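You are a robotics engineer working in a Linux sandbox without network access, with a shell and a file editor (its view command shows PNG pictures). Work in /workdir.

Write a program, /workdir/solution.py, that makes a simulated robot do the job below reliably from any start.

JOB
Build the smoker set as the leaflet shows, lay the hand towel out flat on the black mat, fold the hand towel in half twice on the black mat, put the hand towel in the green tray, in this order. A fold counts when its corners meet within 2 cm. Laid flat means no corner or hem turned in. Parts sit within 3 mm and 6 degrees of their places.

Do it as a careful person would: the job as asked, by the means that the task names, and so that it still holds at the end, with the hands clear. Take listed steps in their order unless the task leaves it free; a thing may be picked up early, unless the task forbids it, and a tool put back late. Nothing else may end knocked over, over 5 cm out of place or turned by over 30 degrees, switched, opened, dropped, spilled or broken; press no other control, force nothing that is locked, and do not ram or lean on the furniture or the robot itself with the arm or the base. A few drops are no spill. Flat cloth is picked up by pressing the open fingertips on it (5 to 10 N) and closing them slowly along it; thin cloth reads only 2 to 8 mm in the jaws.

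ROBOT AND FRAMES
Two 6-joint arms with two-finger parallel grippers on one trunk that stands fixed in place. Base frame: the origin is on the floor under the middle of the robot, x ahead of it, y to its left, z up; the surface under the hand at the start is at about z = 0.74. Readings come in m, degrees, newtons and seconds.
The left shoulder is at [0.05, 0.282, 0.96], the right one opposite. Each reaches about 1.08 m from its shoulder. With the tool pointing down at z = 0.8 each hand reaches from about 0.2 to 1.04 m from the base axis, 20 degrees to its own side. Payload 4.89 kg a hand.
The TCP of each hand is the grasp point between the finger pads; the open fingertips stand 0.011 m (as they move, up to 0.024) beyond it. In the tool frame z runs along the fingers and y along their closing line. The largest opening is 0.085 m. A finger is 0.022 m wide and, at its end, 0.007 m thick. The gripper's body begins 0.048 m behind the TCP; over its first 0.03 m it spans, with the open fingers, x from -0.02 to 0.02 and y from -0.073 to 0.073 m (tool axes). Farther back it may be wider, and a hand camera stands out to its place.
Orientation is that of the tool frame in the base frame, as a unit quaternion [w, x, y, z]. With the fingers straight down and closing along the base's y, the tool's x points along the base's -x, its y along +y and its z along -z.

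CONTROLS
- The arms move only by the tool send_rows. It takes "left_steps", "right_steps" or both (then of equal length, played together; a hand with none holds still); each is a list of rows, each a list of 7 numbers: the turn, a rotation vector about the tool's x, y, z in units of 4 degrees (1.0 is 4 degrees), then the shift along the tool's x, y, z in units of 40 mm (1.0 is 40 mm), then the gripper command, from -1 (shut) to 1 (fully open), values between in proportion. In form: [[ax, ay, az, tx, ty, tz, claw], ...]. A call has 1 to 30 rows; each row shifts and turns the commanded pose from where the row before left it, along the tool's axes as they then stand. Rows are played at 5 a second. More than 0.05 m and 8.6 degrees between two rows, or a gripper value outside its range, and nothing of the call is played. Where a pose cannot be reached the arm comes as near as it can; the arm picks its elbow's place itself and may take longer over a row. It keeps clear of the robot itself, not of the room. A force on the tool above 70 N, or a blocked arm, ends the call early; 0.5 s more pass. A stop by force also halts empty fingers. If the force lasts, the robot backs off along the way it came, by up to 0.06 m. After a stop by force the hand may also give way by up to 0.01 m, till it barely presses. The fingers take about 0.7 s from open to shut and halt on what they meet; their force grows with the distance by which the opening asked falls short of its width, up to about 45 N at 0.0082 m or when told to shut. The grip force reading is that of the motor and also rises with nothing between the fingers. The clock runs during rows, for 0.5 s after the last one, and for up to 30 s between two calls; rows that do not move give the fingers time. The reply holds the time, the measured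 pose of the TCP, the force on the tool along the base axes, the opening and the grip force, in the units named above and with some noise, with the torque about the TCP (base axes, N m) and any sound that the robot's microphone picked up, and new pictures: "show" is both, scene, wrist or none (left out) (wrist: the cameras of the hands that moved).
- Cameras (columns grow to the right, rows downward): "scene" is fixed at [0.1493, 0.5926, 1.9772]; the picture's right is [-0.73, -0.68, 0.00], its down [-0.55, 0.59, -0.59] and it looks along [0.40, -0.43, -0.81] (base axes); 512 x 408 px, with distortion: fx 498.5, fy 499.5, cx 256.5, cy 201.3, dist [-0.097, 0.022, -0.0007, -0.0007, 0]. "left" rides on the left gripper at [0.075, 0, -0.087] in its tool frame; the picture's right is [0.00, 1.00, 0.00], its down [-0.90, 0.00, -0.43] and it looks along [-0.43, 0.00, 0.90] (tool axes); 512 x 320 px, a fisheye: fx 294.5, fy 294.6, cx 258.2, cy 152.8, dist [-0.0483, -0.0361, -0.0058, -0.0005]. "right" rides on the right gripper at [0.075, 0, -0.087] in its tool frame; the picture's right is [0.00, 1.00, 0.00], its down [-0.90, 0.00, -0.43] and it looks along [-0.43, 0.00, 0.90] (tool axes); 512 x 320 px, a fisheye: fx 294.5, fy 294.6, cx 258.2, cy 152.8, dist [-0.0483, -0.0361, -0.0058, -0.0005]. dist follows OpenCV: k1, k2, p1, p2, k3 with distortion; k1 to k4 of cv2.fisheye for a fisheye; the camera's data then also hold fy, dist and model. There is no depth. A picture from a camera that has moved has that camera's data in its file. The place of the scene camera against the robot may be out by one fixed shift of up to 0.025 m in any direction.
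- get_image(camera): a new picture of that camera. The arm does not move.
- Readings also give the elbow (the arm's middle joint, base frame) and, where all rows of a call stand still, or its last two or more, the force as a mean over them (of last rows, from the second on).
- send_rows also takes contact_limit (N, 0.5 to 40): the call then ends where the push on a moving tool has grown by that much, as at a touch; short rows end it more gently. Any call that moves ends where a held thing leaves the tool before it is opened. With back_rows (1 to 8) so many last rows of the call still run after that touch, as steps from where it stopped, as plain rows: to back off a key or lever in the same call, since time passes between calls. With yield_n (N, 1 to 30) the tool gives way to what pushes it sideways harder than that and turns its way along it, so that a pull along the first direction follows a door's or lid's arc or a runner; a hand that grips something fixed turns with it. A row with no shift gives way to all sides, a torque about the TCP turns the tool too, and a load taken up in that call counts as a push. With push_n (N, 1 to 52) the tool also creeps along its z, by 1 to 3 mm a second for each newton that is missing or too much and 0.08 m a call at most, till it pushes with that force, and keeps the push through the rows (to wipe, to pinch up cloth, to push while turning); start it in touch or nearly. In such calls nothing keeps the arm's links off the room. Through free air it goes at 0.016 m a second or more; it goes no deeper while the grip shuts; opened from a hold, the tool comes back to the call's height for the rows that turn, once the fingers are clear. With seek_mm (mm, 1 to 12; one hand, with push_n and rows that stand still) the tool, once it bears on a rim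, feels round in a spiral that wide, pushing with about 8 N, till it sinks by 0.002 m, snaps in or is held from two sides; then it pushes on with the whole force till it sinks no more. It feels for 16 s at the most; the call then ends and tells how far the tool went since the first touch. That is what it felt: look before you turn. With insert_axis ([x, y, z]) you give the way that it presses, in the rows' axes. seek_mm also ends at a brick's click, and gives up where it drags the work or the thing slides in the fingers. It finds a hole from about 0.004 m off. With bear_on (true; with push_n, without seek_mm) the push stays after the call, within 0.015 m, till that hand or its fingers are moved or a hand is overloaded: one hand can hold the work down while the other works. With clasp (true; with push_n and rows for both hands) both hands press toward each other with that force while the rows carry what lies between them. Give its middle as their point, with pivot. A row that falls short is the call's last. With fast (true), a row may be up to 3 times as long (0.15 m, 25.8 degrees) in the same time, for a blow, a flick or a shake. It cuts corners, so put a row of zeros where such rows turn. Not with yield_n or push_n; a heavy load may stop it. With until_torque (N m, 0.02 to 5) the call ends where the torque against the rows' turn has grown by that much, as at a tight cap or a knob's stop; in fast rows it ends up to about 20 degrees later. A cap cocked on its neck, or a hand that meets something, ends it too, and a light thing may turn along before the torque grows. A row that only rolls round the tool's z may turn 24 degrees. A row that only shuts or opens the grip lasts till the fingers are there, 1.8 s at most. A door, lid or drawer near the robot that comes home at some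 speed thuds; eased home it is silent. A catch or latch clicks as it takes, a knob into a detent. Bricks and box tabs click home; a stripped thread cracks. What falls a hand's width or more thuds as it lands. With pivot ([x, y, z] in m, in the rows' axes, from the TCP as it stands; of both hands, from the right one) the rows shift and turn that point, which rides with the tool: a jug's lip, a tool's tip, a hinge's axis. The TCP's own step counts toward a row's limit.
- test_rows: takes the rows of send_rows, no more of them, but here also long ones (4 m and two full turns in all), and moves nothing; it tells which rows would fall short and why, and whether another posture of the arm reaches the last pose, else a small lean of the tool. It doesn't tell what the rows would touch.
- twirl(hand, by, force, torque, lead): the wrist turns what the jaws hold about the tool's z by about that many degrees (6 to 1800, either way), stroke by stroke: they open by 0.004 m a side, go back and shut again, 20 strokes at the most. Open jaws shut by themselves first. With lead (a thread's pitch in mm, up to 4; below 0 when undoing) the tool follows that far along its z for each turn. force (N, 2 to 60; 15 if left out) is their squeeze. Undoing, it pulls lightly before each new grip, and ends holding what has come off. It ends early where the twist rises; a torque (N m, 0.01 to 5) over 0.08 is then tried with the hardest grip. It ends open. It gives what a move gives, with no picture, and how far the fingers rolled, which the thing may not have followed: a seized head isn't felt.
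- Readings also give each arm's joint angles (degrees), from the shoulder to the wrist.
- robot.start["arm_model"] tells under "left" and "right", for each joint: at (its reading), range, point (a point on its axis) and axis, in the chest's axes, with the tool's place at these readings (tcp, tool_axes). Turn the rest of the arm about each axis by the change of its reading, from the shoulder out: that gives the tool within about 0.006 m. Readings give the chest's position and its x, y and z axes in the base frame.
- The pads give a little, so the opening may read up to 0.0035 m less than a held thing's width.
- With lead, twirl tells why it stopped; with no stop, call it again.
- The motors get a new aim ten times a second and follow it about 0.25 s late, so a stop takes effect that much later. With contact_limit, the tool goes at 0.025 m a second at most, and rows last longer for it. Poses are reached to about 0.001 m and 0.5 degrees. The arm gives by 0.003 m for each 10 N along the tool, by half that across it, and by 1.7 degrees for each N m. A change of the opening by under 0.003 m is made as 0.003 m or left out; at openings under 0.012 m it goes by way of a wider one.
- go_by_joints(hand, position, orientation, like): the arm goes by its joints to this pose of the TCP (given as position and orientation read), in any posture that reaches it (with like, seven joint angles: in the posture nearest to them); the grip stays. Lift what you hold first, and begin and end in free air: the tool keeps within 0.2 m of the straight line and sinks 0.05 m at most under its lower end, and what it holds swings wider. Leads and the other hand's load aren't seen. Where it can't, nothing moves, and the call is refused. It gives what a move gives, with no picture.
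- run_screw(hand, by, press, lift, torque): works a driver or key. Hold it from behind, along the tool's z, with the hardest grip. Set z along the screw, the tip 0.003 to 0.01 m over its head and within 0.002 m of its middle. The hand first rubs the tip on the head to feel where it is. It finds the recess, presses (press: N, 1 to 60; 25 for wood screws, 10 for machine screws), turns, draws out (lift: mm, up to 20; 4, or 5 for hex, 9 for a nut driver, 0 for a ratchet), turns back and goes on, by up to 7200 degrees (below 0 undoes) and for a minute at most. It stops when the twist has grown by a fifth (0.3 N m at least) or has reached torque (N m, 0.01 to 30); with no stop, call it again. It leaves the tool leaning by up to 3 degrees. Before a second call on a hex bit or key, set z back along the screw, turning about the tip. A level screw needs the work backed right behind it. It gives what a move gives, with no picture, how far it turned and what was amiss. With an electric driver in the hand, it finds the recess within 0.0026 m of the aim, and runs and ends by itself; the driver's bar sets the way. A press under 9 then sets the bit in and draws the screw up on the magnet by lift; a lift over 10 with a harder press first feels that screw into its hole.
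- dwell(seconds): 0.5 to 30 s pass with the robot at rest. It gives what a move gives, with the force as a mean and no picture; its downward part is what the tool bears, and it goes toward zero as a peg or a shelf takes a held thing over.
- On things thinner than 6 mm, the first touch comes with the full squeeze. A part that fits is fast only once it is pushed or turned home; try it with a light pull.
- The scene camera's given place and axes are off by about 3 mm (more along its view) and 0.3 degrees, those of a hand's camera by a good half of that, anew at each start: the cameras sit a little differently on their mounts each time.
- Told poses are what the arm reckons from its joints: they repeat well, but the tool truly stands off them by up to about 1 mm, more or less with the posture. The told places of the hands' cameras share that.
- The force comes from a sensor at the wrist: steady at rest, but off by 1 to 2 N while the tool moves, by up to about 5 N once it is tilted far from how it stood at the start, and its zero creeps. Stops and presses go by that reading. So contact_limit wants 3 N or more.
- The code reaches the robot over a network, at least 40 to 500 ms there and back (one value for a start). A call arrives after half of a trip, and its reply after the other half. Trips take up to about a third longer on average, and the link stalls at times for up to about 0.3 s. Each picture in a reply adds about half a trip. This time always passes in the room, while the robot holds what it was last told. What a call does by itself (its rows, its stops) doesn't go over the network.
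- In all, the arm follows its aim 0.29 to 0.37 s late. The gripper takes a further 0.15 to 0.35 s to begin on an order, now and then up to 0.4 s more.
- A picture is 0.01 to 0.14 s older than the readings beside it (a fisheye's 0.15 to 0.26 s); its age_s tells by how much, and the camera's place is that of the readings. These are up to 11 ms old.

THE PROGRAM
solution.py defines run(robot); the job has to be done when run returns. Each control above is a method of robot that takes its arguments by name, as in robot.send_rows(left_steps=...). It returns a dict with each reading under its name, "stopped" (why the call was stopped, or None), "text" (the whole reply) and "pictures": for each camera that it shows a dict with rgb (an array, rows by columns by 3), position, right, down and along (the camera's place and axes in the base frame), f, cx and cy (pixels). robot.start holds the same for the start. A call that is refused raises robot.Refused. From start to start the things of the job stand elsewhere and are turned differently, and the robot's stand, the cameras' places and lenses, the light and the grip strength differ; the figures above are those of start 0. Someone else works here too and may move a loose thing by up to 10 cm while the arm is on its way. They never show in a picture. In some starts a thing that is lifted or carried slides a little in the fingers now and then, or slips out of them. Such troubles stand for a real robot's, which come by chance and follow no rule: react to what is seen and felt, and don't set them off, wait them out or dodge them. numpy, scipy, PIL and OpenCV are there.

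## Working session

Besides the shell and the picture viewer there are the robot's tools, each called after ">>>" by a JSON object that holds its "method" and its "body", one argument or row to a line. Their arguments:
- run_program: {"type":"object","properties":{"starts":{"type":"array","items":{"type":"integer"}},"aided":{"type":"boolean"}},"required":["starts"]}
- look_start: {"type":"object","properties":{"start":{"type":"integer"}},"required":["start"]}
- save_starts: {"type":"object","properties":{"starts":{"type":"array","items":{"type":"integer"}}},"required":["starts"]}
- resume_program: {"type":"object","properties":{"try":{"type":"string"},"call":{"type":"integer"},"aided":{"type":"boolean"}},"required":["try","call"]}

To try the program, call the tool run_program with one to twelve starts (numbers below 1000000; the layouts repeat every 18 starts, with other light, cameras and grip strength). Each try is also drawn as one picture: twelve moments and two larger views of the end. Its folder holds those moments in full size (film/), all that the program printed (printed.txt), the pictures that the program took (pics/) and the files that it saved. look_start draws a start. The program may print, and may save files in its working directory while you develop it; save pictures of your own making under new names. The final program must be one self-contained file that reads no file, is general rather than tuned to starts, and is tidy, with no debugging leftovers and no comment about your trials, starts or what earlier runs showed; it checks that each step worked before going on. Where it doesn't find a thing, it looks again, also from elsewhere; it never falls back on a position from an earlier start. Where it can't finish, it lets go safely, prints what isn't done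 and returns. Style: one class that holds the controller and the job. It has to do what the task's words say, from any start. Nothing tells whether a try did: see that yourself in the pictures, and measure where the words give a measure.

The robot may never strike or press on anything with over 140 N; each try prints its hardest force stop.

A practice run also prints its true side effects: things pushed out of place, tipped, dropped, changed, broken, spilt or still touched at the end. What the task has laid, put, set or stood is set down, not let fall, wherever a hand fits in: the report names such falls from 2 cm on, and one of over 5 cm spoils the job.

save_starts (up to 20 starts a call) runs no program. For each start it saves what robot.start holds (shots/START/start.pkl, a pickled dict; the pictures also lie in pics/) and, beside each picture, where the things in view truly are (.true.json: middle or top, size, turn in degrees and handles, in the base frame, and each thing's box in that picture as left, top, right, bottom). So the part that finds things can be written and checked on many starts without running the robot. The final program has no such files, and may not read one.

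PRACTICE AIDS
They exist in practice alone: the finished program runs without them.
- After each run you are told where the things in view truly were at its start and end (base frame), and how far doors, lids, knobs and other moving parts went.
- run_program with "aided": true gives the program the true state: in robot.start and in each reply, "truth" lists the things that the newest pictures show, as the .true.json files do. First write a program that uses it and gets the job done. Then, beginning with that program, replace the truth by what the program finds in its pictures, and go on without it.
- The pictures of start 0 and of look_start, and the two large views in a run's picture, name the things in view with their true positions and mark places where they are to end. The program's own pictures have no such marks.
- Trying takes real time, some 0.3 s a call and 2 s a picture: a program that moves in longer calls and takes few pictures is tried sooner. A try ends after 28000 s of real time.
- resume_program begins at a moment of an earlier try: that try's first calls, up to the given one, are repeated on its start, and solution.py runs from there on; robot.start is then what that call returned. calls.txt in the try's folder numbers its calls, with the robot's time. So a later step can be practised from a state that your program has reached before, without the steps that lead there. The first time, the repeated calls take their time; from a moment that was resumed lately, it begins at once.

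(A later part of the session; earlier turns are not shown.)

```bash
cd /workdir && cat src/00_head.py src/10_motion.py
```

```text
"""Builds the smoker set, then spreads the hand towel, folds it twice and puts it in the tray."""
import itertools

import cv2
import numpy as np
from scipy import ndimage
from scipy.optimize import least_squares
from scipy.spatial.transform import Rotation

HANDS = ("left", "right")
SIDE = {"left": 1, "right": -1}
OTHER = {"left": "right", "right": "left"}
UP = np.array([0.0, 0.0, 1.0])
FINGERS_DOWN = np.diag([-1.0, 1.0, -1.0])
CAMERA_AT = np.array([0.075, 0.0, -0.087])
CAMERA_ALONG = np.array([-0.43, 0.0, 0.903])
OPEN = 0.085
TABLE = 0.74

MAT = np.array([0.336, 0.356])
MAT_THICKNESS = 0.002
TRAY = np.array([0.195, 0.195])
TRAY_HEIGHT = 0.02
TOWEL = np.array([0.256, 0.276])
STAND_HEIGHT = 0.27
BOARD = np.array([0.236, 0.09])
BOARD_TOP = 0.015
PARTS = {}


def unit(vector):
    return np.asarray(vector, float) / (np.linalg.norm(vector, axis=-1, keepdims=True) + 1e-12)


def heading(degrees):
    return np.array([np.cos(np.radians(degrees)), np.sin(np.radians(degrees))])


def bearing(vector):
    return np.degrees(np.arctan2(vector[1], vector[0]))


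def wrap(degrees, period=360.0):
    return (degrees + period / 2) % period - period / 2


def at(xy, z):
    """Points with the given plan positions and height."""
    xy = np.asarray(xy, float)[..., :2]
    return np.concatenate([xy, np.broadcast_to(np.asarray(z, float)[..., None], xy.shape[:-1] + (1,))], -1)


def turn(axis, degrees):
    return Rotation.from_rotvec(unit(axis) * np.radians(degrees)).as_matrix()


def axes(yaw):
    """Rows: the plan directions ahead and to the left of a frame turned by yaw."""
    return np.array([heading(yaw), heading(yaw + 90)])


def downward(yaw=0.0, lean=0.0, toward=0.0):
    """Tool axes with the fingers down, turned by yaw, their tips leaning toward a bearing."""
    return turn(at(heading(toward - 90), 0), lean) @ turn(UP, yaw) @ FINGERS_DOWN


def tip_length(gap):
    """How far the fingertips stand beyond the TCP at an opening."""
    return np.sqrt(0.0575 ** 2 - (gap / 2 - 0.0055) ** 2) - 0.033


def project(picture, points):
    offset = np.asarray(points, float) - picture["position"]
    x, y, z = (offset @ np.asarray(picture[name]) for name in ("right", "down", "along"))
    k = picture["dist"]
    radius = np.hypot(x, y) + 1e-12
    angle = np.minimum(np.arctan2(radius, z), 1.25)
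    if picture["model"] == "fisheye":
        a2 = angle ** 2
        scale = angle * (1 + a2 * (k[0] + a2 * (k[1] + a2 * (k[2] + a2 * k[3])))) / radius
    else:
        slope = np.tan(np.minimum(angle, 0.95))
        scale = slope * (1 + slope ** 2 * (k[0] + slope ** 2 * (k[1] + slope ** 2 * k[4]))) / radius
    return np.stack([picture["f"] * x * scale + picture["cx"], picture["fy"] * y * scale + picture["cy"]], -1)


def sample(image, pixels):
    """Image values at pixel positions of any shape; zero outside the image."""
    flat = np.asarray(pixels, np.float32).reshape(-1, 2)
    count = len(flat)
    table = np.zeros((-(-count // 1024) * 1024, 2), np.float32)
    table[:count] = flat
    values = cv2.remap(image, table.reshape(-1, 1024, 2), None, cv2.INTER_LINEAR)
    return values.reshape((-1,) + image.shape[2:])[:count].reshape(pixels.shape[:-1] + image.shape[2:])


def plan_grid(centre, half, pitch, yaw=0.0):
    """Plan positions of a raster round a centre; its rows run ahead, its columns to the left."""
    ahead, left = (np.arange(-round(h / pitch), round(h / pitch) + 1) * pitch for h in np.broadcast_to(half, 2))
    return np.asarray(centre)[:2] + np.stack(np.meshgrid(ahead, left, indexing="ij"), -1) @ axes(yaw)


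def within(points, centre, yaw, size, margin=0.0):
    """Whether plan points lie in a rectangle."""
    local = (np.asarray(points)[..., :2] - centre) @ axes(yaw).T
    return np.all(np.abs(local) <= np.asarray(size) / 2 + margin, -1)


def disc(radius):
    size = 2 * int(round(radius)) + 1
    return cv2.getStructuringElement(cv2.MORPH_ELLIPSE, (size, size))


def rectangle_edges(size, z, count=14, part=0.9):
    """Points and tangents along the sides of a rectangle."""
    points, tangents = [], []
    for axis, sign in itertools.product((0, 1), (-1, 1)):
        side = np.zeros((count, 3))
        side[:, axis] = sign * size[axis] / 2
        side[:, 1 - axis] = np.linspace(-part, part, count) * size[1 - axis] / 2
        side[:, 2] = z
        points.append(side)
        tangents.append(np.tile(np.eye(3)[1 - axis], (count, 1)))
    return np.concatenate(points), np.concatenate(tangents)


def circle_edges(radius, z, centre=(0.0, 0.0), count=36):
    """Points and tangents round a level circle."""
    radial = heading(np.arange(count) * 360 / count).T
    return at(radial * radius + centre, z), at(radial[:, ::-1] * [-1, 1], 0)


def hand_points(gap):
    """Points on the outside of a hand and its camera, in the tool frame."""
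    tip = tip_length(gap)
    rings = [(tip, 0.011, gap / 2), (tip, 0.011, gap / 2 + 0.007), (tip - 0.015, 0.011, gap / 2 + 0.009),
             (tip - 0.03, 0.012, gap / 2 + 0.018), (tip - 0.045, 0.016, gap / 2 + 0.031),
             (-0.05, 0.02, gap / 2 + 0.032), (-0.08, 0.02, 0.073), (-0.08, 0.038, 0.03),
             (-0.14, 0.04, 0.04), (-0.2, 0.05, 0.05), (-0.26, 0.06, 0.06)]
    points = [(sx * x, sy * y, z) for z, x, y in rings for sx in (-1, 0, 1) for sy in (-1, 1)]
    return np.concatenate([points, CAMERA_AT + list(itertools.product((-0.022, 0.022), repeat=3))])


class Job:
    """Controls the two arms and does the whole job."""

    def __init__(self, robot):
        self.robot = robot
        self.state = robot.start
        self.gap = {hand: OPEN for hand in HANDS}
        self.mount = {hand: np.zeros(6) for hand in HANDS}
        self.wood_tint = {}
        self.table = TABLE
        self.mat = self.mat_yaw = None
        self.table_near = self.table_left = None
        self.tray = None
        self.board = None
        self.parts = {}
        self.stands = None
        self.rounds = 0

    # ------------------------------------------------------------------ moving

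    def pose(self, hand):
        w, x, y, z = self.state[hand + "_orientation"]
        return np.array(self.state[hand + "_position"]), Rotation.from_quat([x, y, z, w]).as_matrix()

    def opening(self, hand):
        return self.state[hand + "_finger_gap"]

    def waypoints(self, legs, step):
        """One (position, axes, gap) a row for each hand that the legs name."""
        now = {hand: (*self.pose(hand), self.gap[hand]) for hand in HANDS if any(hand in leg for leg in legs)}
        ways = {hand: [] for hand in now}
        for leg in legs:
            goal, spin, count = {}, {}, leg.get("rows", 1)
            for hand, old in now.items():
                asked = (*leg.get(hand, ()), None, None, None)
                goal[hand] = tuple(o if a is None else a for o, a in zip(old, asked))
                spin[hand] = Rotation.from_matrix(old[1].T @ goal[hand][1]).as_rotvec()
                count = max(count, np.linalg.norm(goal[hand][0] - old[0]) / leg.get("step", step),
                            np.degrees(np.linalg.norm(spin[hand])) / 8)
            count = int(np.ceil(count - 1e-6))
            for hand, old in now.items():
                for part in np.arange(1, count + 1) / count:
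                    ways[hand].append((old[0] + (goal[hand][0] - old[0]) * part,
                                       old[1] @ Rotation.from_rotvec(spin[hand] * part).as_matrix(),
                                       old[2] + (goal[hand][2] - old[2]) * part))
            now = goal
        return ways

    @staticmethod
    def rows(start, way):
        rows = []
        for (position, frame, *_), (ahead, turned, gap) in zip([start] + way, way):
            spin = np.degrees(Rotation.from_matrix(frame.T @ turned).as_rotvec()) / 4
            shift = frame.T @ (ahead - position) / 0.04
            rows.append([float(v) for v in (*spin, *shift, np.clip(2 * gap / OPEN - 1, -1, 1))])
        return rows

    def move(self, *legs, step=0.04, **options):
        """Plays legs, each {hand: (position, axes, gap)} with None for 'as it is'. True if nothing stopped it."""
        ways = self.waypoints(legs, step)
        rows = {hand: self.rows(self.pose(hand), way) for hand, way in ways.items()}
        count = len(next(iter(ways.values())))
        for first in range(0, count, 30):
            steps = {hand + "_steps": rows[hand][first:first + 30] for hand in ways}
            self.state = self.robot.send_rows(**steps, **options)
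            for hand, way in ways.items():
                self.gap[hand] = way[:first + 30][-1][2]
            if self.state["stopped"]:
                return False
        return True

    @staticmethod
    def shoulder(hand):
        return np.array([0.06, 0.42 * SIDE[hand], 0.96])

    def reaches(self, hand, position, frame):
        """Whether the arm gets to a pose with some bend left in its elbow."""
        wrist = position - 0.242 * frame[:, 2] - self.shoulder(hand)
        swing = bearing(wrist) + SIDE[hand] * np.degrees(np.arcsin(min(1, 0.133 / np.hypot(*wrist[:2]))))
        across = at(heading(swing + 90), 0)
        wrist = wrist - 0.1 * unit(np.cross(frame[:, 2], across))
        return np.linalg.norm(wrist - across * (wrist @ across)) < 0.8

    def within_reach(self, hand, point, frame, beyond=0.0):
        """The pose with a point so far along the fingers, leaned outward as little as the arm's reach needs."""
        outward = at(heading(bearing(point - self.shoulder(hand)) - 90), 0)
        for lean in range(0, 62, 2):
            leaned = turn(outward, lean) @ frame
            position = point - beyond * leaned[:, 2]
            if self.reaches(hand, position, leaned):
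                break
        return position, leaned

    def travel(self, goals, height=0.24, **options):
        """Takes hands to {hand: (position, axes, gap)} by way of a safe height over the table."""
        level = self.table + height
        rise, cross = {}, {}
        for hand, (position, frame, *gap) in goals.items():
            start, held = self.pose(hand)
            rise[hand] = self.within_reach(hand, at(start, max(start[2], level)), held)
            cross[hand] = (*self.within_reach(hand, at(position, max(position[2], level)), frame), *gap)
        halfway = {}
        for hand, (position, frame, *_) in cross.items():
            yaws = [self.yaw_of(hand, f) for f in (rise[hand][1], frame)]
            if abs(yaws[1] - yaws[0]) > 120:
                halfway[hand] = self.within_reach(hand, (rise[hand][0] + position) / 2, downward(np.mean(yaws)))
        legs = [leg for leg in (rise, halfway, cross) if leg]
        if all(self.pose(hand)[0][2] > level - 0.005 for hand in goals):
            legs.pop(0)
        return self.move(*legs, goals, {"rows": 1}, **options)

    def yaw_of(self, hand, frame):
        """The turn of a downward tool about the vertical, counted within the wrist's range."""
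        upright = Rotation.align_vectors([-UP], [frame[:, 2]])[0].as_matrix() @ frame
        middle = -20 * SIDE[hand]
        return wrap(bearing(-upright[:, 0]) - middle) + middle

    def rest(self, *hands):
        """Parks hands high at their own sides, out of the other's way."""
        goals = {hand: (np.array([0.5, SIDE[hand] * max(0.42, SIDE[hand] * self.mat[1] + 0.4), self.table + 0.3]),
                        downward(), OPEN) for hand in hands}
        goals = {hand: goal for hand, goal in goals.items() if np.linalg.norm(goal[0] - self.pose(hand)[0]) > 0.02}
        if goals:
            self.travel(goals)
```

```bash
cd /workdir && cat src/20_vision.py
```

```text
    # ------------------------------------------------------------------ seeing

    def develop(self, camera, raw):
        """Adds to a picture what the finders need: colours, gradients and the pixels clear of the fingers."""
        picture = {**raw, **{k: np.array(raw[k], float) for k in ("position", "right", "down", "along")}}
        picture["camera"] = camera
        colour = cv2.GaussianBlur(np.asarray(raw["rgb"]).astype(np.float32), (0, 0), 0.7)
        clear = np.zeros(colour.shape[:2], np.uint8)
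        clear[3:-3, 3:-3] = 1
        if camera in HANDS:
            position, frame = picture["tool"] = self.pose(camera)
            picture = self.remounted(picture, self.mount[camera])
            points = hand_points(self.opening(camera))[:36]
            for side in (-1, 1):
                finger = points[points[:, 1] * side > 0]
                inner = finger * [1, 0, 1] + [0, side * self.opening(camera) / 2, 0]
                inner[:, 1] -= side * np.clip(-inner[:, 2] - 0.02, 0, None)
                pixels = project(picture, position + np.concatenate([finger, inner]) @ frame.T)
                cv2.fillConvexPoly(clear, cv2.convexHull(pixels.astype(np.int32)), 0)
            clear = cv2.erode(clear, disc(5))
            clear[:, 3:-3][3:8] = clear[8, 3:-3]
        picture["colour"] = colour
        picture["clear"] = clear.astype(np.float32)
        level = np.log(colour + 12)
        picture["slopes"] = [cv2.Sobel(level, cv2.CV_32F, dx, 1 - dx, scale=1 / 8) for dx in (1, 0)]
        return picture

    @staticmethod
    def remounted(picture, mount):
        """A hand's picture with its camera shifted and turned by a correction given in the tool frame."""
        frame = picture["tool"][1]
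        spin = Rotation.from_rotvec(frame @ mount[3:]).as_matrix()
        moved = {name: spin @ picture[name] for name in ("right", "down", "along")}
        return {**picture, **moved, "position": picture["position"] + frame @ mount[:3]}

    def snap(self, camera):
        return self.develop(camera, self.robot.get_image(camera=camera)["pictures"][camera])

    def view_pose(self, hand, target, distance, yaw=0.0):
        """A pose from which the hand's camera has a point in the middle of its free view."""
        sight = turn([0, 1, 0], 9) @ CAMERA_ALONG
        outward = at(heading(bearing(target - self.shoulder(hand)) - 90), 0)
        for lean in range(0, 62, 2):
            frame = turn(outward, lean) @ downward(yaw)
            position = target - frame @ (sight * distance + CAMERA_AT)
            if self.reaches(hand, position, frame):
                break
        return position, frame, OPEN

    def look(self, views, height=0.24):
        """Takes hands to their viewing poses and returns their pictures."""
        self.travel(views, height)
        return [self.snap(hand) for hand in views]

    @staticmethod
    def rectify(picture, grid, z):
        """The colours of a level raster as a picture shows them, and where it shows them."""
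        pixels = project(picture, at(grid, z))
        return sample(picture["colour"], pixels), sample(picture["clear"], pixels) > 0.99

    @staticmethod
    def tints(colour):
        """Brightness, red against blue, and green against both, as logarithms."""
        red, green, blue = np.moveaxis(np.log(colour + 4), -1, 0)
        return green, red - blue, 2 * green - red - blue

    @staticmethod
    def edge_strength(picture, points, tangents):
        """For model edges, how well an edge of the picture runs along each, and whether it is in view."""
        pixels = project(picture, points)
        along = unit(project(picture, points + 0.001 * tangents) - pixels)
        dx, dy = (sample(slope, pixels) for slope in picture["slopes"])
        across = np.linalg.norm(dx * along[..., 1:] - dy * along[..., :1], axis=-1)
        astray = np.linalg.norm(dx * along[..., :1] + dy * along[..., 1:], axis=-1)
        seen = sample(picture["clear"], pixels) > 0.99
        return (across - astray) / (across + astray + 0.08) * seen, seen

    def outline_score(self, pictures, outline, poses):
        """How well a level outline fits the pictures at each (x, y, yaw)."""
        poses = np.asarray(poses, float)
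        spin = np.zeros(poses.shape[:-1] + (3, 3))
        spin[..., 0, :2] = np.moveaxis(heading(poses[..., 2]), 0, -1)
        spin[..., 1, :2] = np.moveaxis(heading(poses[..., 2] + 90), 0, -1)
        spin[..., 2, 2] = 1
        points = outline[0] @ spin + at(poses, 0)[..., None, :]
        results = [self.edge_strength(picture, points, outline[1] @ spin) for picture in pictures]
        seen = sum(r[1].sum(-1) for r in results)
        return sum(r[0].sum(-1) for r in results) / np.maximum(seen, 0.6 * len(outline[0]))

    @staticmethod
    def climb(score, start, steps, rounds, span=3):
        """Maximises a score on ever finer rasters round a start. Returns the place and its score."""
        best = np.array(start, float)
        offsets = np.array(list(itertools.product(*[range(-span, span + 1) if s else [0] for s in steps])))
        for count in range(rounds):
            tried = best + offsets * np.asarray(steps) / 2 ** count
            values = score(tried)
            best = tried[np.argmax(values)]
        return best, values.max()

    def on_mat(self, ahead, left):
        return self.mat + np.array([ahead, left]) @ axes(self.mat_yaw)

    def in_mat_frame(self, points):
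        return (np.asarray(points)[..., :2] - self.mat) @ axes(self.mat_yaw).T

    def find_mat(self, pictures):
        """Finds the dark mat on the lighter table. Returns its (x, y, yaw), or None."""
        grid = plan_grid([0.75, 0.1], (0.55, 1.1), 0.01)
        darkness, weight = np.zeros((2,) + grid.shape[:2], np.float32)
        for picture in pictures:
            colour, seen = self.rectify(picture, grid, self.table)
            light = self.tints(colour)[0]
            if seen.sum() > 200:
                trust = 1.0 if picture["camera"] in HANDS else 0.4
                darkness += trust * seen * np.clip((np.percentile(light[seen], 75) - light - 0.5) * 4, -1, 1)
                weight += trust * seen
        darkness /= np.maximum(weight, 1)
        patch = plan_grid([0, 0], 0.3, 0.01)
        found = []
        for yaw in range(-40, 41, 5):
            inside = within(patch, 0, yaw, MAT, -0.005)
            border = within(patch, 0, yaw, MAT, 0.03) & ~within(patch, 0, yaw, MAT, 0.005)
            kernel = (inside / inside.sum() - border / border.sum()).astype(np.float32)
            match = cv2.filter2D(darkness, -1, kernel, borderType=cv2.BORDER_CONSTANT)
            found.append((match.max(), *grid[np.unravel_index(match.argmax(), match.shape)], yaw))
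        match, *pose = max(found)
        if match < 0.7:
            return None
        close = [picture for picture in pictures if picture["camera"] in HANDS]
        outline = rectangle_edges(MAT, self.table + MAT_THICKNESS)
        return self.climb(lambda poses: self.outline_score(close, outline, poses), pose, (0.003, 0.003, 1), 3, 5)[0]

    def find_tray(self, pictures):
        """Finds the green tray. Returns its (x, y, yaw), or None."""
        grid = plan_grid(self.mat, (0.5, 0.8), 0.005)
        green, weight = np.zeros((2,) + grid.shape[:2], np.float32)
        for picture in pictures:
            colour, seen = self.rectify(picture, grid, self.table + TRAY_HEIGHT / 2)
            green += seen * np.where(self.tints(colour)[2] > 0.55, 1, -1)
            weight += seen
        green /= np.maximum(weight, 1)
        patch = plan_grid([0, 0], 0.17, 0.005)
        found = []
        for yaw in range(-45, 45, 5):
            inside = within(patch, 0, yaw, TRAY)
            border = within(patch, 0, yaw, TRAY, 0.02) & ~inside
            rim = inside & ~within(patch, 0, yaw, TRAY, -0.015)
            kernel = (0.5 * inside / inside.sum() + 0.5 * rim / rim.sum() - border / border.sum()).astype(np.float32)
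            match = cv2.filter2D(green, -1, kernel, borderType=cv2.BORDER_CONSTANT)
            found.append((match.max(), *grid[np.unravel_index(match.argmax(), match.shape)], yaw))
        match, *pose = max(found)
        if match < 0.6:
            return None
        outline = rectangle_edges(TRAY - 0.002, self.table + TRAY_HEIGHT, part=0.8)
        return self.climb(lambda poses: self.outline_score(pictures, outline, poses), pose, (0.002, 0.002, 1), 2)[0]

    def on_table(self, points, margin=0.0):
        local = self.in_mat_frame(points)
        return (local[..., 0] > self.table_near + margin) & (local[..., 1] < self.table_left - margin)

    def find_table_edges(self, pictures):
        """The table's near edge and left end in the mat's frame: where it turns dark beyond the mat."""
        edges = []
        for axis, sign, span, across in ((0, -1, (0.176, 0.4), (-0.17, 0.17)), (1, 1, (0.25, 0.8), (-0.17, 0.3))):
            out = sign * np.arange(*span, 0.002)
            local = np.stack(np.meshgrid(out, np.linspace(*across, 40), indexing="ij"), -1)
            grid = self.mat + (local[..., ::-1] if axis else local) @ axes(self.mat_yaw)
            drops = []
            for picture in pictures:
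                colour, seen = self.rectify(picture, grid, self.table)
                red = np.log(colour[..., 0] + 4)
                drops.append(np.ma.array(red[:-4] - red[4:], mask=~(seen[:-4] & seen[4:])))
            drops = np.ma.concatenate(drops, 1)
            drop = np.ma.median(drops, 1).filled(0) * (drops.count(1) > 10)
            edges.append(out[drop.argmax() + 2] if drop.max() > 0.25 else out[-1])
        self.table_near, self.table_left = edges

    def pale_things(self, pictures, grid, z):
        """Where all pictures that show a point of a level raster see cloth or card, and where any shows it."""
        pale, shown = np.ones(grid.shape[:2], bool), np.zeros(grid.shape[:2], bool)
        top = plan_grid(self.mat, (0.3, 0.7), 0.005, self.mat_yaw)
        top = top[self.on_table(top, 0.005) & ~within(top, self.mat, self.mat_yaw, MAT, 0.005)]
        over_mat = within(grid, self.mat, self.mat_yaw, MAT, -0.005)
        for picture in pictures:
            colour, seen = self.rectify(picture, top, self.table)
            light, warmth, green = self.tints(colour[seen])
            tint = self.wood_tint.get(picture["camera"], 0.5)
            wood = (warmth > tint - 0.2) & (np.abs(green) < 0.25)
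            if wood.sum() > 60:
                level, tint = np.median(light[wood]), np.median(warmth[wood])
                self.wood_tint.setdefault(picture["camera"], tint)
            else:
                level = np.percentile(self.tints(picture["colour"])[0], 90) - 0.35
            colour, seen = self.rectify(picture, grid, z)
            light, warmth, green = self.tints(colour)
            white = (warmth > tint - 0.65) & (warmth < tint - 0.17) & (light > level - 0.45) & (np.abs(green) < 0.3)
            pale &= np.where(over_mat, light > level - 0.2, white) | ~seen
            shown |= seen
        return pale & shown, shown

    def find_stands(self, pictures):
        """For each strip of the table, how far ahead the foot of a standing card is (in the mat's frame)."""
        grid = plan_grid(self.on_mat(0.25, -0.2), (0.25, 0.8), 0.004, self.mat_yaw)
        local = self.in_mat_frame(grid)
        pale = self.pale_things(pictures, grid, self.table)[0] & self.on_table(grid, 0.01)
        pale = cv2.morphologyEx(pale.astype(np.uint8), cv2.MORPH_OPEN, disc(1))
        labels, count = ndimage.label(cv2.morphologyEx(pale, cv2.MORPH_CLOSE, disc(3)))
        feet = np.full(grid.shape[1], 9.0)
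        for label in range(1, count + 1):
            card = labels == label
            if card.sum() * 0.004 ** 2 > 0.006 and local[card][:, 0].max() > 0.25:
                feet = np.minimum(feet, np.where(card, local[..., 0], 9.0).min(0))
        feet = ndimage.maximum_filter1d(ndimage.minimum_filter1d(feet, 21), 21)
        self.stands = local[0, :, 1], ndimage.minimum_filter1d(feet, 3)

    def behind_stands(self, points):
        """How far plan points lie beyond the foot of a standing card."""
        local = self.in_mat_frame(points)
        strips, feet = self.stands
        return local[..., 0] - feet[np.clip(np.searchsorted(strips, local[..., 1]), 0, len(feet) - 1)]

    def clearance(self, points, skip=()):
        """The least distance of some points from the standing cards, the tray, the board and the parts."""
        height = points[:, 2] - self.table
        gaps = [np.maximum(0.59 * height - 0.81 * self.behind_stands(points), height - STAND_HEIGHT)]
        for name, pose, size, top in (("tray", self.tray, TRAY, TRAY_HEIGHT), ("board", self.board, BOARD, BOARD_TOP)):
            if pose is not None and name not in skip:
                outside = np.abs((points[:, :2] - pose[:2]) @ axes(pose[2]).T) - size / 2
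                gaps.append(np.maximum(outside.max(1), height - top))
        for name, place in self.parts.items():
            if name not in skip:
                aside = np.linalg.norm(points[:, :2] - place[:2], axis=1) - PARTS[name]["radius"]
                gaps.append(np.maximum(aside, points[:, 2] - place[2] - PARTS[name]["height"]))
        return min(gap.min() for gap in gaps)

    def hand_clearance(self, position, frame, gap, skip=()):
        return self.clearance(position + hand_points(gap) @ frame.T, skip)

    def survey(self):
        """Finds the mat, the table's edges, the tray and the standing cards. Returns the pictures of the parts."""
        pictures = [self.develop(camera, raw) for camera, raw in self.state["pictures"].items()]
        mat = self.find_mat(pictures)
        for shift in (0.0, 0.25, -0.25):
            if mat is None:
                targets = {hand: at([0.68, shift + 0.25 * SIDE[hand]], self.table) for hand in HANDS}
                pictures += self.look({hand: self.view_pose(hand, targets[hand], 0.5) for hand in HANDS})
                mat = self.find_mat(pictures)
        if mat is None:
            raise RuntimeError("the black mat was not found")
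        self.mat, self.mat_yaw = mat[:2], mat[2]
        pictures = [picture for picture in pictures if picture["camera"] in HANDS]
        stops = (((-0.1, 0.14), (-0.09, -0.27)), ((-0.06, 0.36), (-0.09, -0.5)),
                 ((0.15, 0.34), (0.11, -0.5)), ((0.12, 0.14), (0.11, -0.27)))
        for spots in stops:
            pictures += self.look({hand: self.view_pose(hand, at(self.on_mat(*spot), self.table), distance)
                                   for hand, spot, distance in zip(HANDS, spots, (0.43, 0.38))})
        self.find_table_edges(pictures)
        self.find_stands(pictures)
        self.tray = self.find_tray([picture for picture in pictures if picture["camera"] == "left"])
        return [picture for picture in pictures if picture["camera"] == "right"]
```

```bash
cd /workdir && cat src/40_towel.py; cat src/90_tail.py; cat dev.py
```

```text
    # ------------------------------------------------------------------ finding the towel

    def find_towel(self, pictures, height=0.006):
        """The towel as seen from above: its outline, area, centre and whether all of it was in view."""
        pitch = 0.0015
        grid = plan_grid(self.on_mat(0.05, 0.13), (0.33, 0.45), pitch, self.mat_yaw)
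        pale, shown = self.pale_things(pictures, grid, self.table + height)
        pale &= self.on_table(grid) & (self.behind_stands(grid) < -0.004)
        for name, place in self.parts.items():
            pale &= np.linalg.norm(grid - place[:2], axis=-1) > PARTS[name]["radius"] + 0.01
        if self.board is not None:
            pale &= ~within(grid, self.board[:2], self.board[2], BOARD, 0.004)
        mask = cv2.morphologyEx(pale.astype(np.uint8), cv2.MORPH_OPEN, disc(1))
        mask = cv2.morphologyEx(mask, cv2.MORPH_CLOSE, disc(3))
        contours = cv2.findContours(mask, cv2.RETR_EXTERNAL, cv2.CHAIN_APPROX_NONE)[0]
        contour = max(contours, key=cv2.contourArea, default=None)
        if contour is None or cv2.contourArea(contour) * pitch ** 2 < 0.004:
            return None
        columns, rows = contour[:, 0].T
        outline = ndimage.gaussian_filter1d(grid[rows, columns], 1.0, axis=0, mode="wrap")
        length = np.r_[0, np.cumsum(np.linalg.norm(np.diff(outline, axis=0), axis=1))]
        outline = np.stack([np.interp(np.arange(0, length[-1], 0.002), length, c) for c in outline.T], -1)
        if cv2.contourArea(outline.astype(np.float32), oriented=True) < 0:
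            outline = outline[::-1]
        body = cv2.drawContours(np.zeros_like(mask), [contour], 0, 1, -1) > 0
        hidden = cv2.dilate((~shown).astype(np.uint8), disc(3))[rows, columns]
        return {"outline": outline, "area": body.sum() * pitch ** 2, "centre": grid[body].mean(0),
                "body": grid[::4, ::4][body[::4, ::4]], "whole": hidden.mean() < 0.01}

    def look_at_towel(self, centre, height=0.006):
        """Looks at the towel from two sides, and again from elsewhere while it is not all in view."""
        search = [self.on_mat(*spot) for spot in ((0, 0), (-0.05, 0.3), (0.15, 0.33), (-0.05, -0.15))]
        towel = None
        for _ in range(6):
            beside = at(heading(self.mat_yaw + 90) * 0.07, 0)
            target = at(centre, self.table)
            views = {hand: self.view_pose(hand, target + SIDE[hand] * beside, 0.44, self.mat_yaw - 90 * SIDE[hand])
                     for hand in HANDS}
            if all(frame[2, 2] < -0.9 for _, frame, _ in views.values()):
                pictures = self.look(views)
            else:
                hand = min(HANDS, key=lambda name: views[name][1][2, 2])
                self.rest(OTHER[hand])
                poses = [self.view_pose(hand, target + side * beside, 0.46, self.mat_yaw - 30 * side) for side in (1, -1)]
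                pictures = [self.look({hand: pose})[0] for pose in poses]
            towel = self.find_towel(pictures, height)
            if towel is not None and towel["whole"]:
                break
            if towel is None and not search:
                break
            centre = search.pop(0) if towel is None else towel["centre"]
        if towel is None:
            raise RuntimeError("the towel was not found")
        return towel

    @staticmethod
    def towel_tips(outline):
        """The points of an outline: each with its place, its inward direction and how like a true corner it is."""
        ahead, behind = unit(np.roll(outline, -7, 0) - outline), unit(outline - np.roll(outline, 7, 0))
        bend = np.degrees(np.arctan2(behind[:, 0] * ahead[:, 1] - behind[:, 1] * ahead[:, 0], (behind * ahead).sum(1)))
        tips = []
        for index in np.flatnonzero((bend > 28) & (bend == ndimage.maximum_filter1d(bend, 17, mode="wrap"))):
            sides, middles, ragged = [], [], 0.0
            for sign in (-1, 1):
                run = outline[(index + sign * np.arange(3, 19)) % len(outline)]
                _, spread, directions = np.linalg.svd(run - run.mean(0))
                sides.append(directions[0] * np.sign(directions[0] @ (run[-1] - run[0])))
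                middles.append(run.mean(0))
                ragged += spread[1] / np.sqrt(len(run))
            angle = np.degrees(np.arccos(np.clip(sides[0] @ sides[1], -1, 1)))
            lengths = np.linalg.lstsq(np.array([sides[0], -sides[1]]).T, middles[1] - middles[0], rcond=None)[0]
            blunt = np.linalg.norm(middles[0] + sides[0] * lengths[0] - outline[index])
            square = np.exp(-0.5 * ((angle - 90) / (12 if angle > 90 else 25)) ** 2)
            crisp = np.exp(-0.5 * (max(blunt - 0.003, 0) / 0.003) ** 2 - 0.5 * (max(ragged - 0.0008, 0) / 0.0015) ** 2)
            tips.append({"at": outline[index], "inward": unit(sides[0] + sides[1]), "corner": square * crisp})
        return tips

    def towel_rectangle(self, towel):
        """The rectangle that fits the towel best: centre, yaw (nearest the mat's), size, and the worst misfit."""
        outline = towel["outline"]
        centre, _, yaw = cv2.minAreaRect((outline * 1000).astype(np.float32))
        yaw = self.mat_yaw + wrap(yaw - self.mat_yaw, 90)
        size = np.ptp(outline @ axes(yaw).T, axis=0)

        def misfit(values):
            return (np.abs((outline - values[:2]) @ axes(values[2]).T) - values[3:] / 2).max(1)

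        fit = least_squares(misfit, [*np.array(centre) / 1000, yaw, *size], loss="soft_l1", f_scale=0.002,
                            x_scale=[1, 1, 400, 1, 1]).x
        corners = fit[:2] + (np.array([(1, 1), (1, -1), (-1, -1), (-1, 1)]) * fit[3:] / 2) @ axes(fit[2])
        missing = np.linalg.norm(outline[:, None] - corners, axis=-1).min(0)
        return {"centre": fit[:2], "yaw": fit[2], "size": fit[3:], "misfit": np.abs(misfit(fit)).max(),
                "corner_gap": missing.max()}

    def lies_flat(self, shape):
        """Whether a fitted towel has its full size, straight hems and all four corners out."""
        return (np.all(np.abs(np.sort(shape["size"]) - TOWEL) < 0.011)
                and shape["misfit"] < 0.009 and shape["corner_gap"] < 0.01)

    # ------------------------------------------------------------------ handling cloth

    def pinch_pose(self, hand, point, across, gap, camera_side):
        """A pose with both fingertips on the table round a point, closing about along a direction; or None."""
        yaw = bearing(across) - 90
        if -heading(yaw) @ camera_side < 0:
            yaw += 180
        options = itertools.product((0, 15, -15, 30, -30, 45, -45), range(-36, 37, 4), (0, 180))
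        for swing, lean, flip in sorted(options, key=lambda o: abs(o[0]) + abs(o[1]) + o[2] / 3):
            frame = downward(yaw + swing + flip, lean, yaw + swing)
            position = at(point, self.table + MAT_THICKNESS + 0.011 * abs(frame[2, 0])) - tip_length(gap) * frame[:, 2]
            fingertips = point + np.outer([-1, 1], frame[:2, 1]) * (gap / 2 + 0.004)
            if (abs(self.yaw_of(hand, frame) + 20 * SIDE[hand]) < 150
                    and self.reaches(hand, position + 0.03 * UP, frame) and self.on_table(fingertips, 0.004).all()
                    and self.hand_clearance(position, frame, gap) > 0.005):
                return position, frame, gap
        return None

    def towel_still_there(self, towel, hands):
        """Whether the hands' cameras see the towel where it was."""
        grid = plan_grid(towel["centre"], 0.22, 0.004)
        pale, shown = self.pale_things([self.snap(hand) for hand in hands], grid, self.table + 0.008)
        outline = (towel["outline"] - grid[0, 0])[:, ::-1] / 0.004
        body = cv2.fillPoly(np.zeros(grid.shape[:2], np.uint8), [outline.round().astype(np.int32)], 1)
        inside = (cv2.erode(body, disc(3)) > 0) & shown
        over_mat = within(grid, self.mat, self.mat_yaw, MAT, -0.01) & shown
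        around = (cv2.dilate(body, disc(10)) > cv2.dilate(body, disc(5))) & over_mat
        return pale[inside].sum() >= 0.8 * inside.sum() and pale[around].sum() <= 0.15 * around.sum() + 5

    def pinch(self, towel, poses, thickness=0.008):
        """Presses the open fingertips on the cloth and shuts them. Returns the hands that hold it."""
        self.rest(*(hand for hand in HANDS if hand not in poses))
        self.travel({hand: self.within_reach(hand, p + 0.08 * UP, f) + (g,) for hand, (p, f, g) in poses.items()}, 0.2)
        if not self.towel_still_there(towel, poses):
            return []
        self.move({hand: (p + 0.03 * UP, f) for hand, (p, f, _) in poses.items()},
                  {**{hand: (p + thickness * UP,) for hand, (p, _, _) in poses.items()}, "step": 0.012})
        self.move({**{hand: () for hand in poses}, "rows": 2},
                  {**{hand: (None, None, 0.0) for hand in poses}, "rows": 6}, push_n=7)
        self.move({**{hand: (self.pose(hand)[0] + 0.02 * UP,) for hand in poses}, "step": 0.01})
        return [hand for hand in poses if self.holds_cloth(hand)]

    def holds_cloth(self, hand):
        return self.gap[hand] == 0 and self.opening(hand) > 0.0012

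    def cloth_pose(self, hand, point, height, frame):
        """The pose with the shut fingertips at a height over a point of the mat."""
        return self.within_reach(hand, at(point, self.table + MAT_THICKNESS + height), frame, tip_length(0.005))

    def let_go(self, hands, away=(0.0, 0.0), gap=0.035):
        """Opens the fingers a little and draws them up off the cloth."""
        poses = {hand: self.pose(hand) for hand in hands}
        self.move({**{hand: (None, None, gap) for hand in hands}, "rows": 3}, {"rows": 2},
                  {**{hand: (p + at(away, 0.03),) for hand, (p, _) in poses.items()}, "step": 0.012},
                  {hand: self.within_reach(hand, p + at(away, 0.08), f) for hand, (p, f) in poses.items()})

    def set_cloth_down(self, hands):
        """Lowers whatever cloth the hands hold onto the middle of the mat and lets it go."""
        holding = [hand for hand in hands if self.holds_cloth(hand)]
        if holding:
            self.move({hand: self.cloth_pose(hand, self.pose(hand)[0], 0.025, self.pose(hand)[1]) for hand in holding},
                      step=0.025)
        self.let_go(hands)

    # ------------------------------------------------------------------ laying the towel out

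    def drag_towel(self, towel, random):
        """Pulls the towel by one of its points across the middle of the mat. Returns where it should then lie."""
        choices = []
        for tip in self.towel_tips(towel["outline"]):
            pull = unit(unit(tip["at"] - towel["centre"]) * 0.06 + self.on_mat(0.03, 0) - towel["centre"])
            end = self.on_mat(*np.clip(self.in_mat_frame(self.mat + 0.16 * pull) + [0.02, 0], -0.14, [0.11, 0.15]))
            worth = tip["corner"] + 1.5 * (-tip["inward"] @ pull) + random.normal(0, 0.15)
            choices.append((worth, tip, pull, end))
        for _, tip, pull, end in sorted(choices, key=lambda choice: -choice[0]):
            farthest = {hand: max(np.linalg.norm(p - self.shoulder(hand)[:2]) for p in (tip["at"], end)) for hand in HANDS}
            hand = min(HANDS, key=farthest.get)
            camera_side = heading(180 - 30 * SIDE[hand])
            pose = self.pinch_pose(hand, tip["at"] + 0.014 * tip["inward"], tip["inward"], 0.045, camera_side)
            if pose is None:
                continue
            if not self.pinch(towel, {hand: pose}, 0.012):
                self.let_go([hand])
                return towel["centre"]
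            yaw = self.yaw_of(hand, pose[1])
            yaw += np.clip(wrap(bearing(-pull) - bearing(tip["inward"])), -45, 45)
            frame = downward(np.clip(yaw, -130, 130))
            self.move({hand: self.cloth_pose(hand, tip["at"], 0.05, pose[1])},
                      {hand: self.cloth_pose(hand, end - 0.03 * pull, 0.05, frame)},
                      {hand: self.cloth_pose(hand, end, 0.008, frame)}, step=0.03)
            self.let_go([hand], pull * 0.01)
            return end - 0.17 * pull
        raise RuntimeError("no point of the towel can be taken hold of")

    def choose_pair(self, towel, random, noise):
        """Pinch poses for the two points of the towel most likely to be the ends of one hem; or None."""
        choices = []
        for first, second in itertools.combinations(self.towel_tips(towel["outline"]), 2):
            line = first["at"] - second["at"]
            length = np.linalg.norm(line)
            normal = unit(line[::-1] * [-1, 1])
            sides = (towel["body"] - first["at"]) @ normal
            beyond = min((sides > 0.01).mean(), (sides < -0.01).mean())
            worth = (first["corner"] + second["corner"] + 0.8 * np.exp(-0.5 * ((length - TOWEL.mean()) / 0.035) ** 2)
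                     - 3 * beyond - 10 * max(length - 0.29, 0) + random.normal(0, noise))
            worth += 0.2 * abs(unit(line) @ heading(self.mat_yaw + 90))
            if line @ heading(self.mat_yaw + 90) < 0:
                first, second = second, first
            if length > 0.16:
                choices.append((worth, first, second, normal * np.sign(sides.mean())))
        for _, first, second, normal in sorted(choices, key=lambda choice: -choice[0]):
            poses = {}
            for hand, tip, other in (("left", first, second), ("right", second, first)):
                across = normal if normal @ tip["inward"] > 0.5 else tip["inward"]
                outward = unit(tip["at"] - other["at"])
                poses[hand] = self.pinch_pose(hand, tip["at"] + 0.017 * tip["inward"], across, 0.036, outward)
                if poses[hand] is None or poses[hand][1][:2, 0] @ outward < 0:
                    break
            else:
                return poses
        return None

    def held_edge(self, ahead, height, width, lean=0.0):
        """Poses of both hands holding an edge of the towel across the mat."""
        poses = {}
        for hand in HANDS:
            point = self.on_mat(ahead, SIDE[hand] * width / 2 + max(0, width - 0.27) / 3)
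            frame = downward(self.mat_yaw - 90 * SIDE[hand], lean, self.mat_yaw)
            poses[hand] = self.cloth_pose(hand, point, height, frame)
        return poses

    def fingertips(self, hand):
        position, frame = self.pose(hand)
        return position + tip_length(0.005) * frame[:, 2]

    def hang_and_lay(self, towel, poses):
        """Lifts the towel by two points, pulls the edge between them taut and lays it out from the far side."""
        if len(self.pinch(towel, poses)) < 2:
            self.set_cloth_down(HANDS)
            return
        tips = {hand: self.fingertips(hand)[:2] for hand in HANDS}
        middle, line = (tips["left"] + tips["right"]) / 2, tips["left"] - tips["right"]
        width = np.linalg.norm(line) - 0.01
        swing = wrap(bearing(line) - self.mat_yaw - 90)
        legs = []
        for part, height in ((0.0, 0.1), (0.33, 0.24), (0.67, 0.3)):
            centre = middle + (self.on_mat(0.0, 0) - middle) * min(1, 0.25 + 1.5 * part)
            yaw = self.mat_yaw + swing * (1 - part)
            legs.append({hand: self.cloth_pose(hand, centre + SIDE[hand] * width / 2 * heading(yaw + 90), height,
                                               downward(yaw - 90 * SIDE[hand])) for hand in HANDS})
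        self.move(*legs, self.held_edge(0.03, 0.32, width), step=0.035)
        if all(map(self.holds_cloth, HANDS)):
            self.move(self.held_edge(0.03, 0.32, 0.37), step=0.005, contact_limit=3)
            width = np.linalg.norm((self.fingertips("left") - self.fingertips("right"))[:2]) - 0.006
        if all(map(self.holds_cloth, HANDS)):
            path = ((0.13, 0.245, 10), (0.09, 0.195, 14), (0.0, 0.11, 22), (-0.085, 0.03, 30), (-0.108, 0.01, 30))
            self.move(self.held_edge(0.135, 0.3, width, 10), {"rows": 3},
                      *({**self.held_edge(ahead, height, width, lean), "step": 0.022} for ahead, height, lean in path),
                      step=0.025)
        if self.fingertips("left")[2] < self.table + 0.04:
            self.let_go(HANDS, -0.015 * heading(self.mat_yaw))
        else:
            self.set_cloth_down(HANDS)

    def spread_towel(self, centre):
        """Works on the towel until it lies flat and square on the mat. Returns it and its rectangle."""
        random = np.random.default_rng(self.rounds)
        best, stuck = 0.0, 0
        for _ in range(14):
            self.rounds += 1
            towel = self.look_at_towel(centre)
            shape = self.towel_rectangle(towel)
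            on_mat = within(towel["outline"], self.mat, self.mat_yaw, MAT)
            if self.lies_flat(shape) and on_mat.all() and abs(shape["yaw"] - self.mat_yaw) < 15:
                return towel, shape
            stuck = 0 if towel["area"] > best + 0.003 else stuck + 1
            best = max(best, towel["area"])
            spread = towel["area"] / TOWEL.prod()
            poses = None
            if np.linalg.norm(towel["centre"] - self.mat) < 0.17 and (spread > 0.8 or stuck % 3 < 2):
                poses = self.choose_pair(towel, random, 0.1 * stuck if spread < 0.9 else 0.03 * stuck)
            if poses is None:
                centre = self.drag_towel(towel, random)
            else:
                self.hang_and_lay(towel, poses)
                centre = self.mat
        raise RuntimeError("the towel would not lie flat on the mat")

    # ------------------------------------------------------------------ folding

    def fold_over(self, towel, shape, direction, hands, thickness):
        """Takes the edge that lies against a direction and lays it on the opposite one. True if it was carried over."""
        length, width = np.abs(axes(bearing(direction)) @ axes(shape["yaw"]).T) @ shape["size"]
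        aside = heading(bearing(direction) + 90)
        aside *= np.sign(aside @ heading(self.mat_yaw + 90) + 1e-6)
        lanes = {hand: shape["centre"] + aside * SIDE[hand] * (width / 2 - 0.016) * (len(hands) - 1) for hand in hands}
        poses = {}
        for hand in hands:
            camera_side = aside * SIDE[hand] if len(hands) == 2 else heading(180)
            point = lanes[hand] - direction * (length / 2 - self.inset)
            poses[hand] = self.pinch_pose(hand, point, direction, self.fold_gap, camera_side)
        if None in poses.values():
            return False
        if len(self.pinch(towel, poses, thickness + 0.004)) < len(hands):
            self.set_cloth_down(hands)
            return False
        span = length / 2 - self.short
        legs = []
        for angle in range(20, 181, 20):
            along, height = -span * np.cos(np.radians(angle)), 0.65 * span * np.sin(np.radians(angle))
            legs.append({})
            for hand in hands:
                yaw = self.yaw_of(hand, poses[hand][1])
                yaw += wrap(bearing(direction) - 90 - yaw, 180) * angle / 180
                frame = downward(yaw, 30 * max(0, angle - 60) / 120, bearing(-direction))
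                legs[-1][hand] = self.cloth_pose(hand, lanes[hand] + along * direction, height + thickness + 0.008, frame)
        carried = self.move(*legs, step=0.02) and all(map(self.holds_cloth, hands))
        if carried:
            self.let_go(hands, 0.012 * direction, 0.03)
        else:
            self.set_cloth_down(hands)
        return carried

    def put_in_tray(self, towel, shape, edge):
        """Takes the folded towel by the edge in a direction, and lays it in the tray."""
        hand = "left"
        length = np.abs(edge @ axes(shape["yaw"]).T) @ shape["size"]
        pose = self.pinch_pose(hand, shape["centre"] + edge * (length / 2 - self.tray_inset), edge, 0.05, heading(180))
        if pose is None:
            return False
        if not self.pinch(towel, {hand: pose}, 0.018):
            self.set_cloth_down([hand])
            return False
        ahead = heading(wrap(self.tray[2], 90))
        yaw = self.yaw_of(hand, pose[1])
        laid = bearing(ahead) - 90
        self.move({hand: self.cloth_pose(hand, shape["centre"] + edge * length * 0.3, 0.07, pose[1])},
                  {hand: self.cloth_pose(hand, shape["centre"] - edge * length * 0.1, 0.15, pose[1])},
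                  {hand: self.cloth_pose(hand, shape["centre"] - edge * length * 0.1, 0.19, downward(yaw))}, step=0.02)
        path = ((0.065, 0.18, 0), (0.06, 0.125, 10), (0.02, 0.08, 20), (-0.02, 0.04, 25), (-0.04, 0.02, 25))
        legs = [{hand: self.cloth_pose(hand, self.tray[:2] + ahead * along, height, downward(laid, lean, bearing(ahead)))}
                for along, height, lean in path]
        self.move({**legs[0], "step": 0.03}, {"rows": 3}, *legs[1:], step=0.015)
        self.let_go([hand], -0.005 * ahead, 0.035)
        return True


def run(robot):
    Job(robot).run()
"""logging wrapper used during development only"""
import time, pickle, traceback, numpy as np
from main import *
def log(*a):
    open('log.txt','a').write(' '.join(str(x) for x in a)+'\n')
def r3(v,k=3): return np.round(np.asarray(v,float),k).tolist()
class Spy:
    def __init__(s,robot):
        s.r=robot; s.start=robot.start; s.Refused=robot.Refused; s.truth={}; s.n=0; s.t=0; s.note(robot.start)
    def note(s,r):
        for t in r.get('truth') or []: s.truth[t['name']]=t
    def __getattr__(s,name):
        def call(**k):
            t0=time.time(); r=getattr(s.r,name)(**k); s.n+=1; s.note(r)
            if name=='get_image':
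                p=r['pictures'][k['camera']]; log(' #%d'%s.n,'pic',k['camera']); return r
            if 'time' in r:
                hs=[h for h in HANDS if h+'_steps' in k] or HANDS
                extra={a:b for a,b in r.items() if not a.startswith(('left_','right_','chest','left joints','right joints')) and a not in('text','pictures','truth','time','stopped')}
                log(' #%d'%s.n,'t',r['time'],name if name!='send_rows' else len(k[hs[0]+'_steps']),{a:b for a,b in k.items() if 'steps' not in a} or '',*[f"{h[0]} {r[h+'_position']} F{r[h+'_wrist_force']} g{r[h+'_finger_gap']}" for h in hs],(r['stopped'] or '')[:150],extra or '','rt%.0f'%(time.time()-t0))
            return r
        return call
class Dev(Job):
    def __init__(s,robot):
        super().__init__(Spy(robot)); s.npic=0
    def develop(s,camera,raw):
        p=super().develop(camera,raw); s.npic+=1; p['id']=s.npic
        keep={k:raw[k] for k in raw}; st={k:v for k,v in s.state.items() if k not in('pictures','text','arm_model','truth')}
        pickle.dump(dict(camera=camera,raw=keep,state=st,truth=dict(s.robot.truth),mount=s.mount.get(camera),call=s.robot.n),open('p%03d.pkl'%s.npic,'wb'))
        return p
    def keep(s,tag,**k):
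        env={a:getattr(s,a) for a in('mat','mat_yaw','table','table_near','table_left','tray','board','parts','stands','wood_tint')}
        pickle.dump(dict(tag=tag,env=env,truth=dict(s.robot.truth),call=s.robot.n,**k),open('events.pkl','ab'))
    def towel_truth(s):
        t=s.robot.truth.get('hand towel'); return t and (t['own_corners'],t['lies_open'],t['top_z'])
    def find_towel(s,pictures,height=0.006):
        t=super().find_towel(pictures,height); s.keep('towel',pics=[p['id'] for p in pictures],towel=t,height=height)
        if t is None: log('TOWEL none'); return t
        sh=s.towel_rectangle(t)
        log('TOWEL pics',[p['id'] for p in pictures],'area %.2f'%(t['area']/TOWEL.prod()),t['whole'],{k:r3(v,4) for k,v in sh.items()},'TRUE',s.towel_truth()); return t
    def pinch(s,towel,poses,*a,**k):
        s.keep('pinch',poses=poses); r=super().pinch(towel,poses,*a,**k); log('PINCH',list(poses),'->',r,[s.opening(h) for h in poses]); return r
    def towel_still_there(s,*a):
        r=super().towel_still_there(*a)
        if not r: log('NOT THERE pic',s.npic)
        return r
    def move(s,*legs,**k):
        way=s.waypoints(legs,k.get('step',0.04)); r=super().move(*legs,**k)
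        if r and 'push_n' not in k:
            for h,w in way.items():
                e=np.linalg.norm(w[-1][0]-s.pose(h)[0])
                if e>0.006: log('SHORT',h,r3(w[-1][0]),r3(e))
        return r
```

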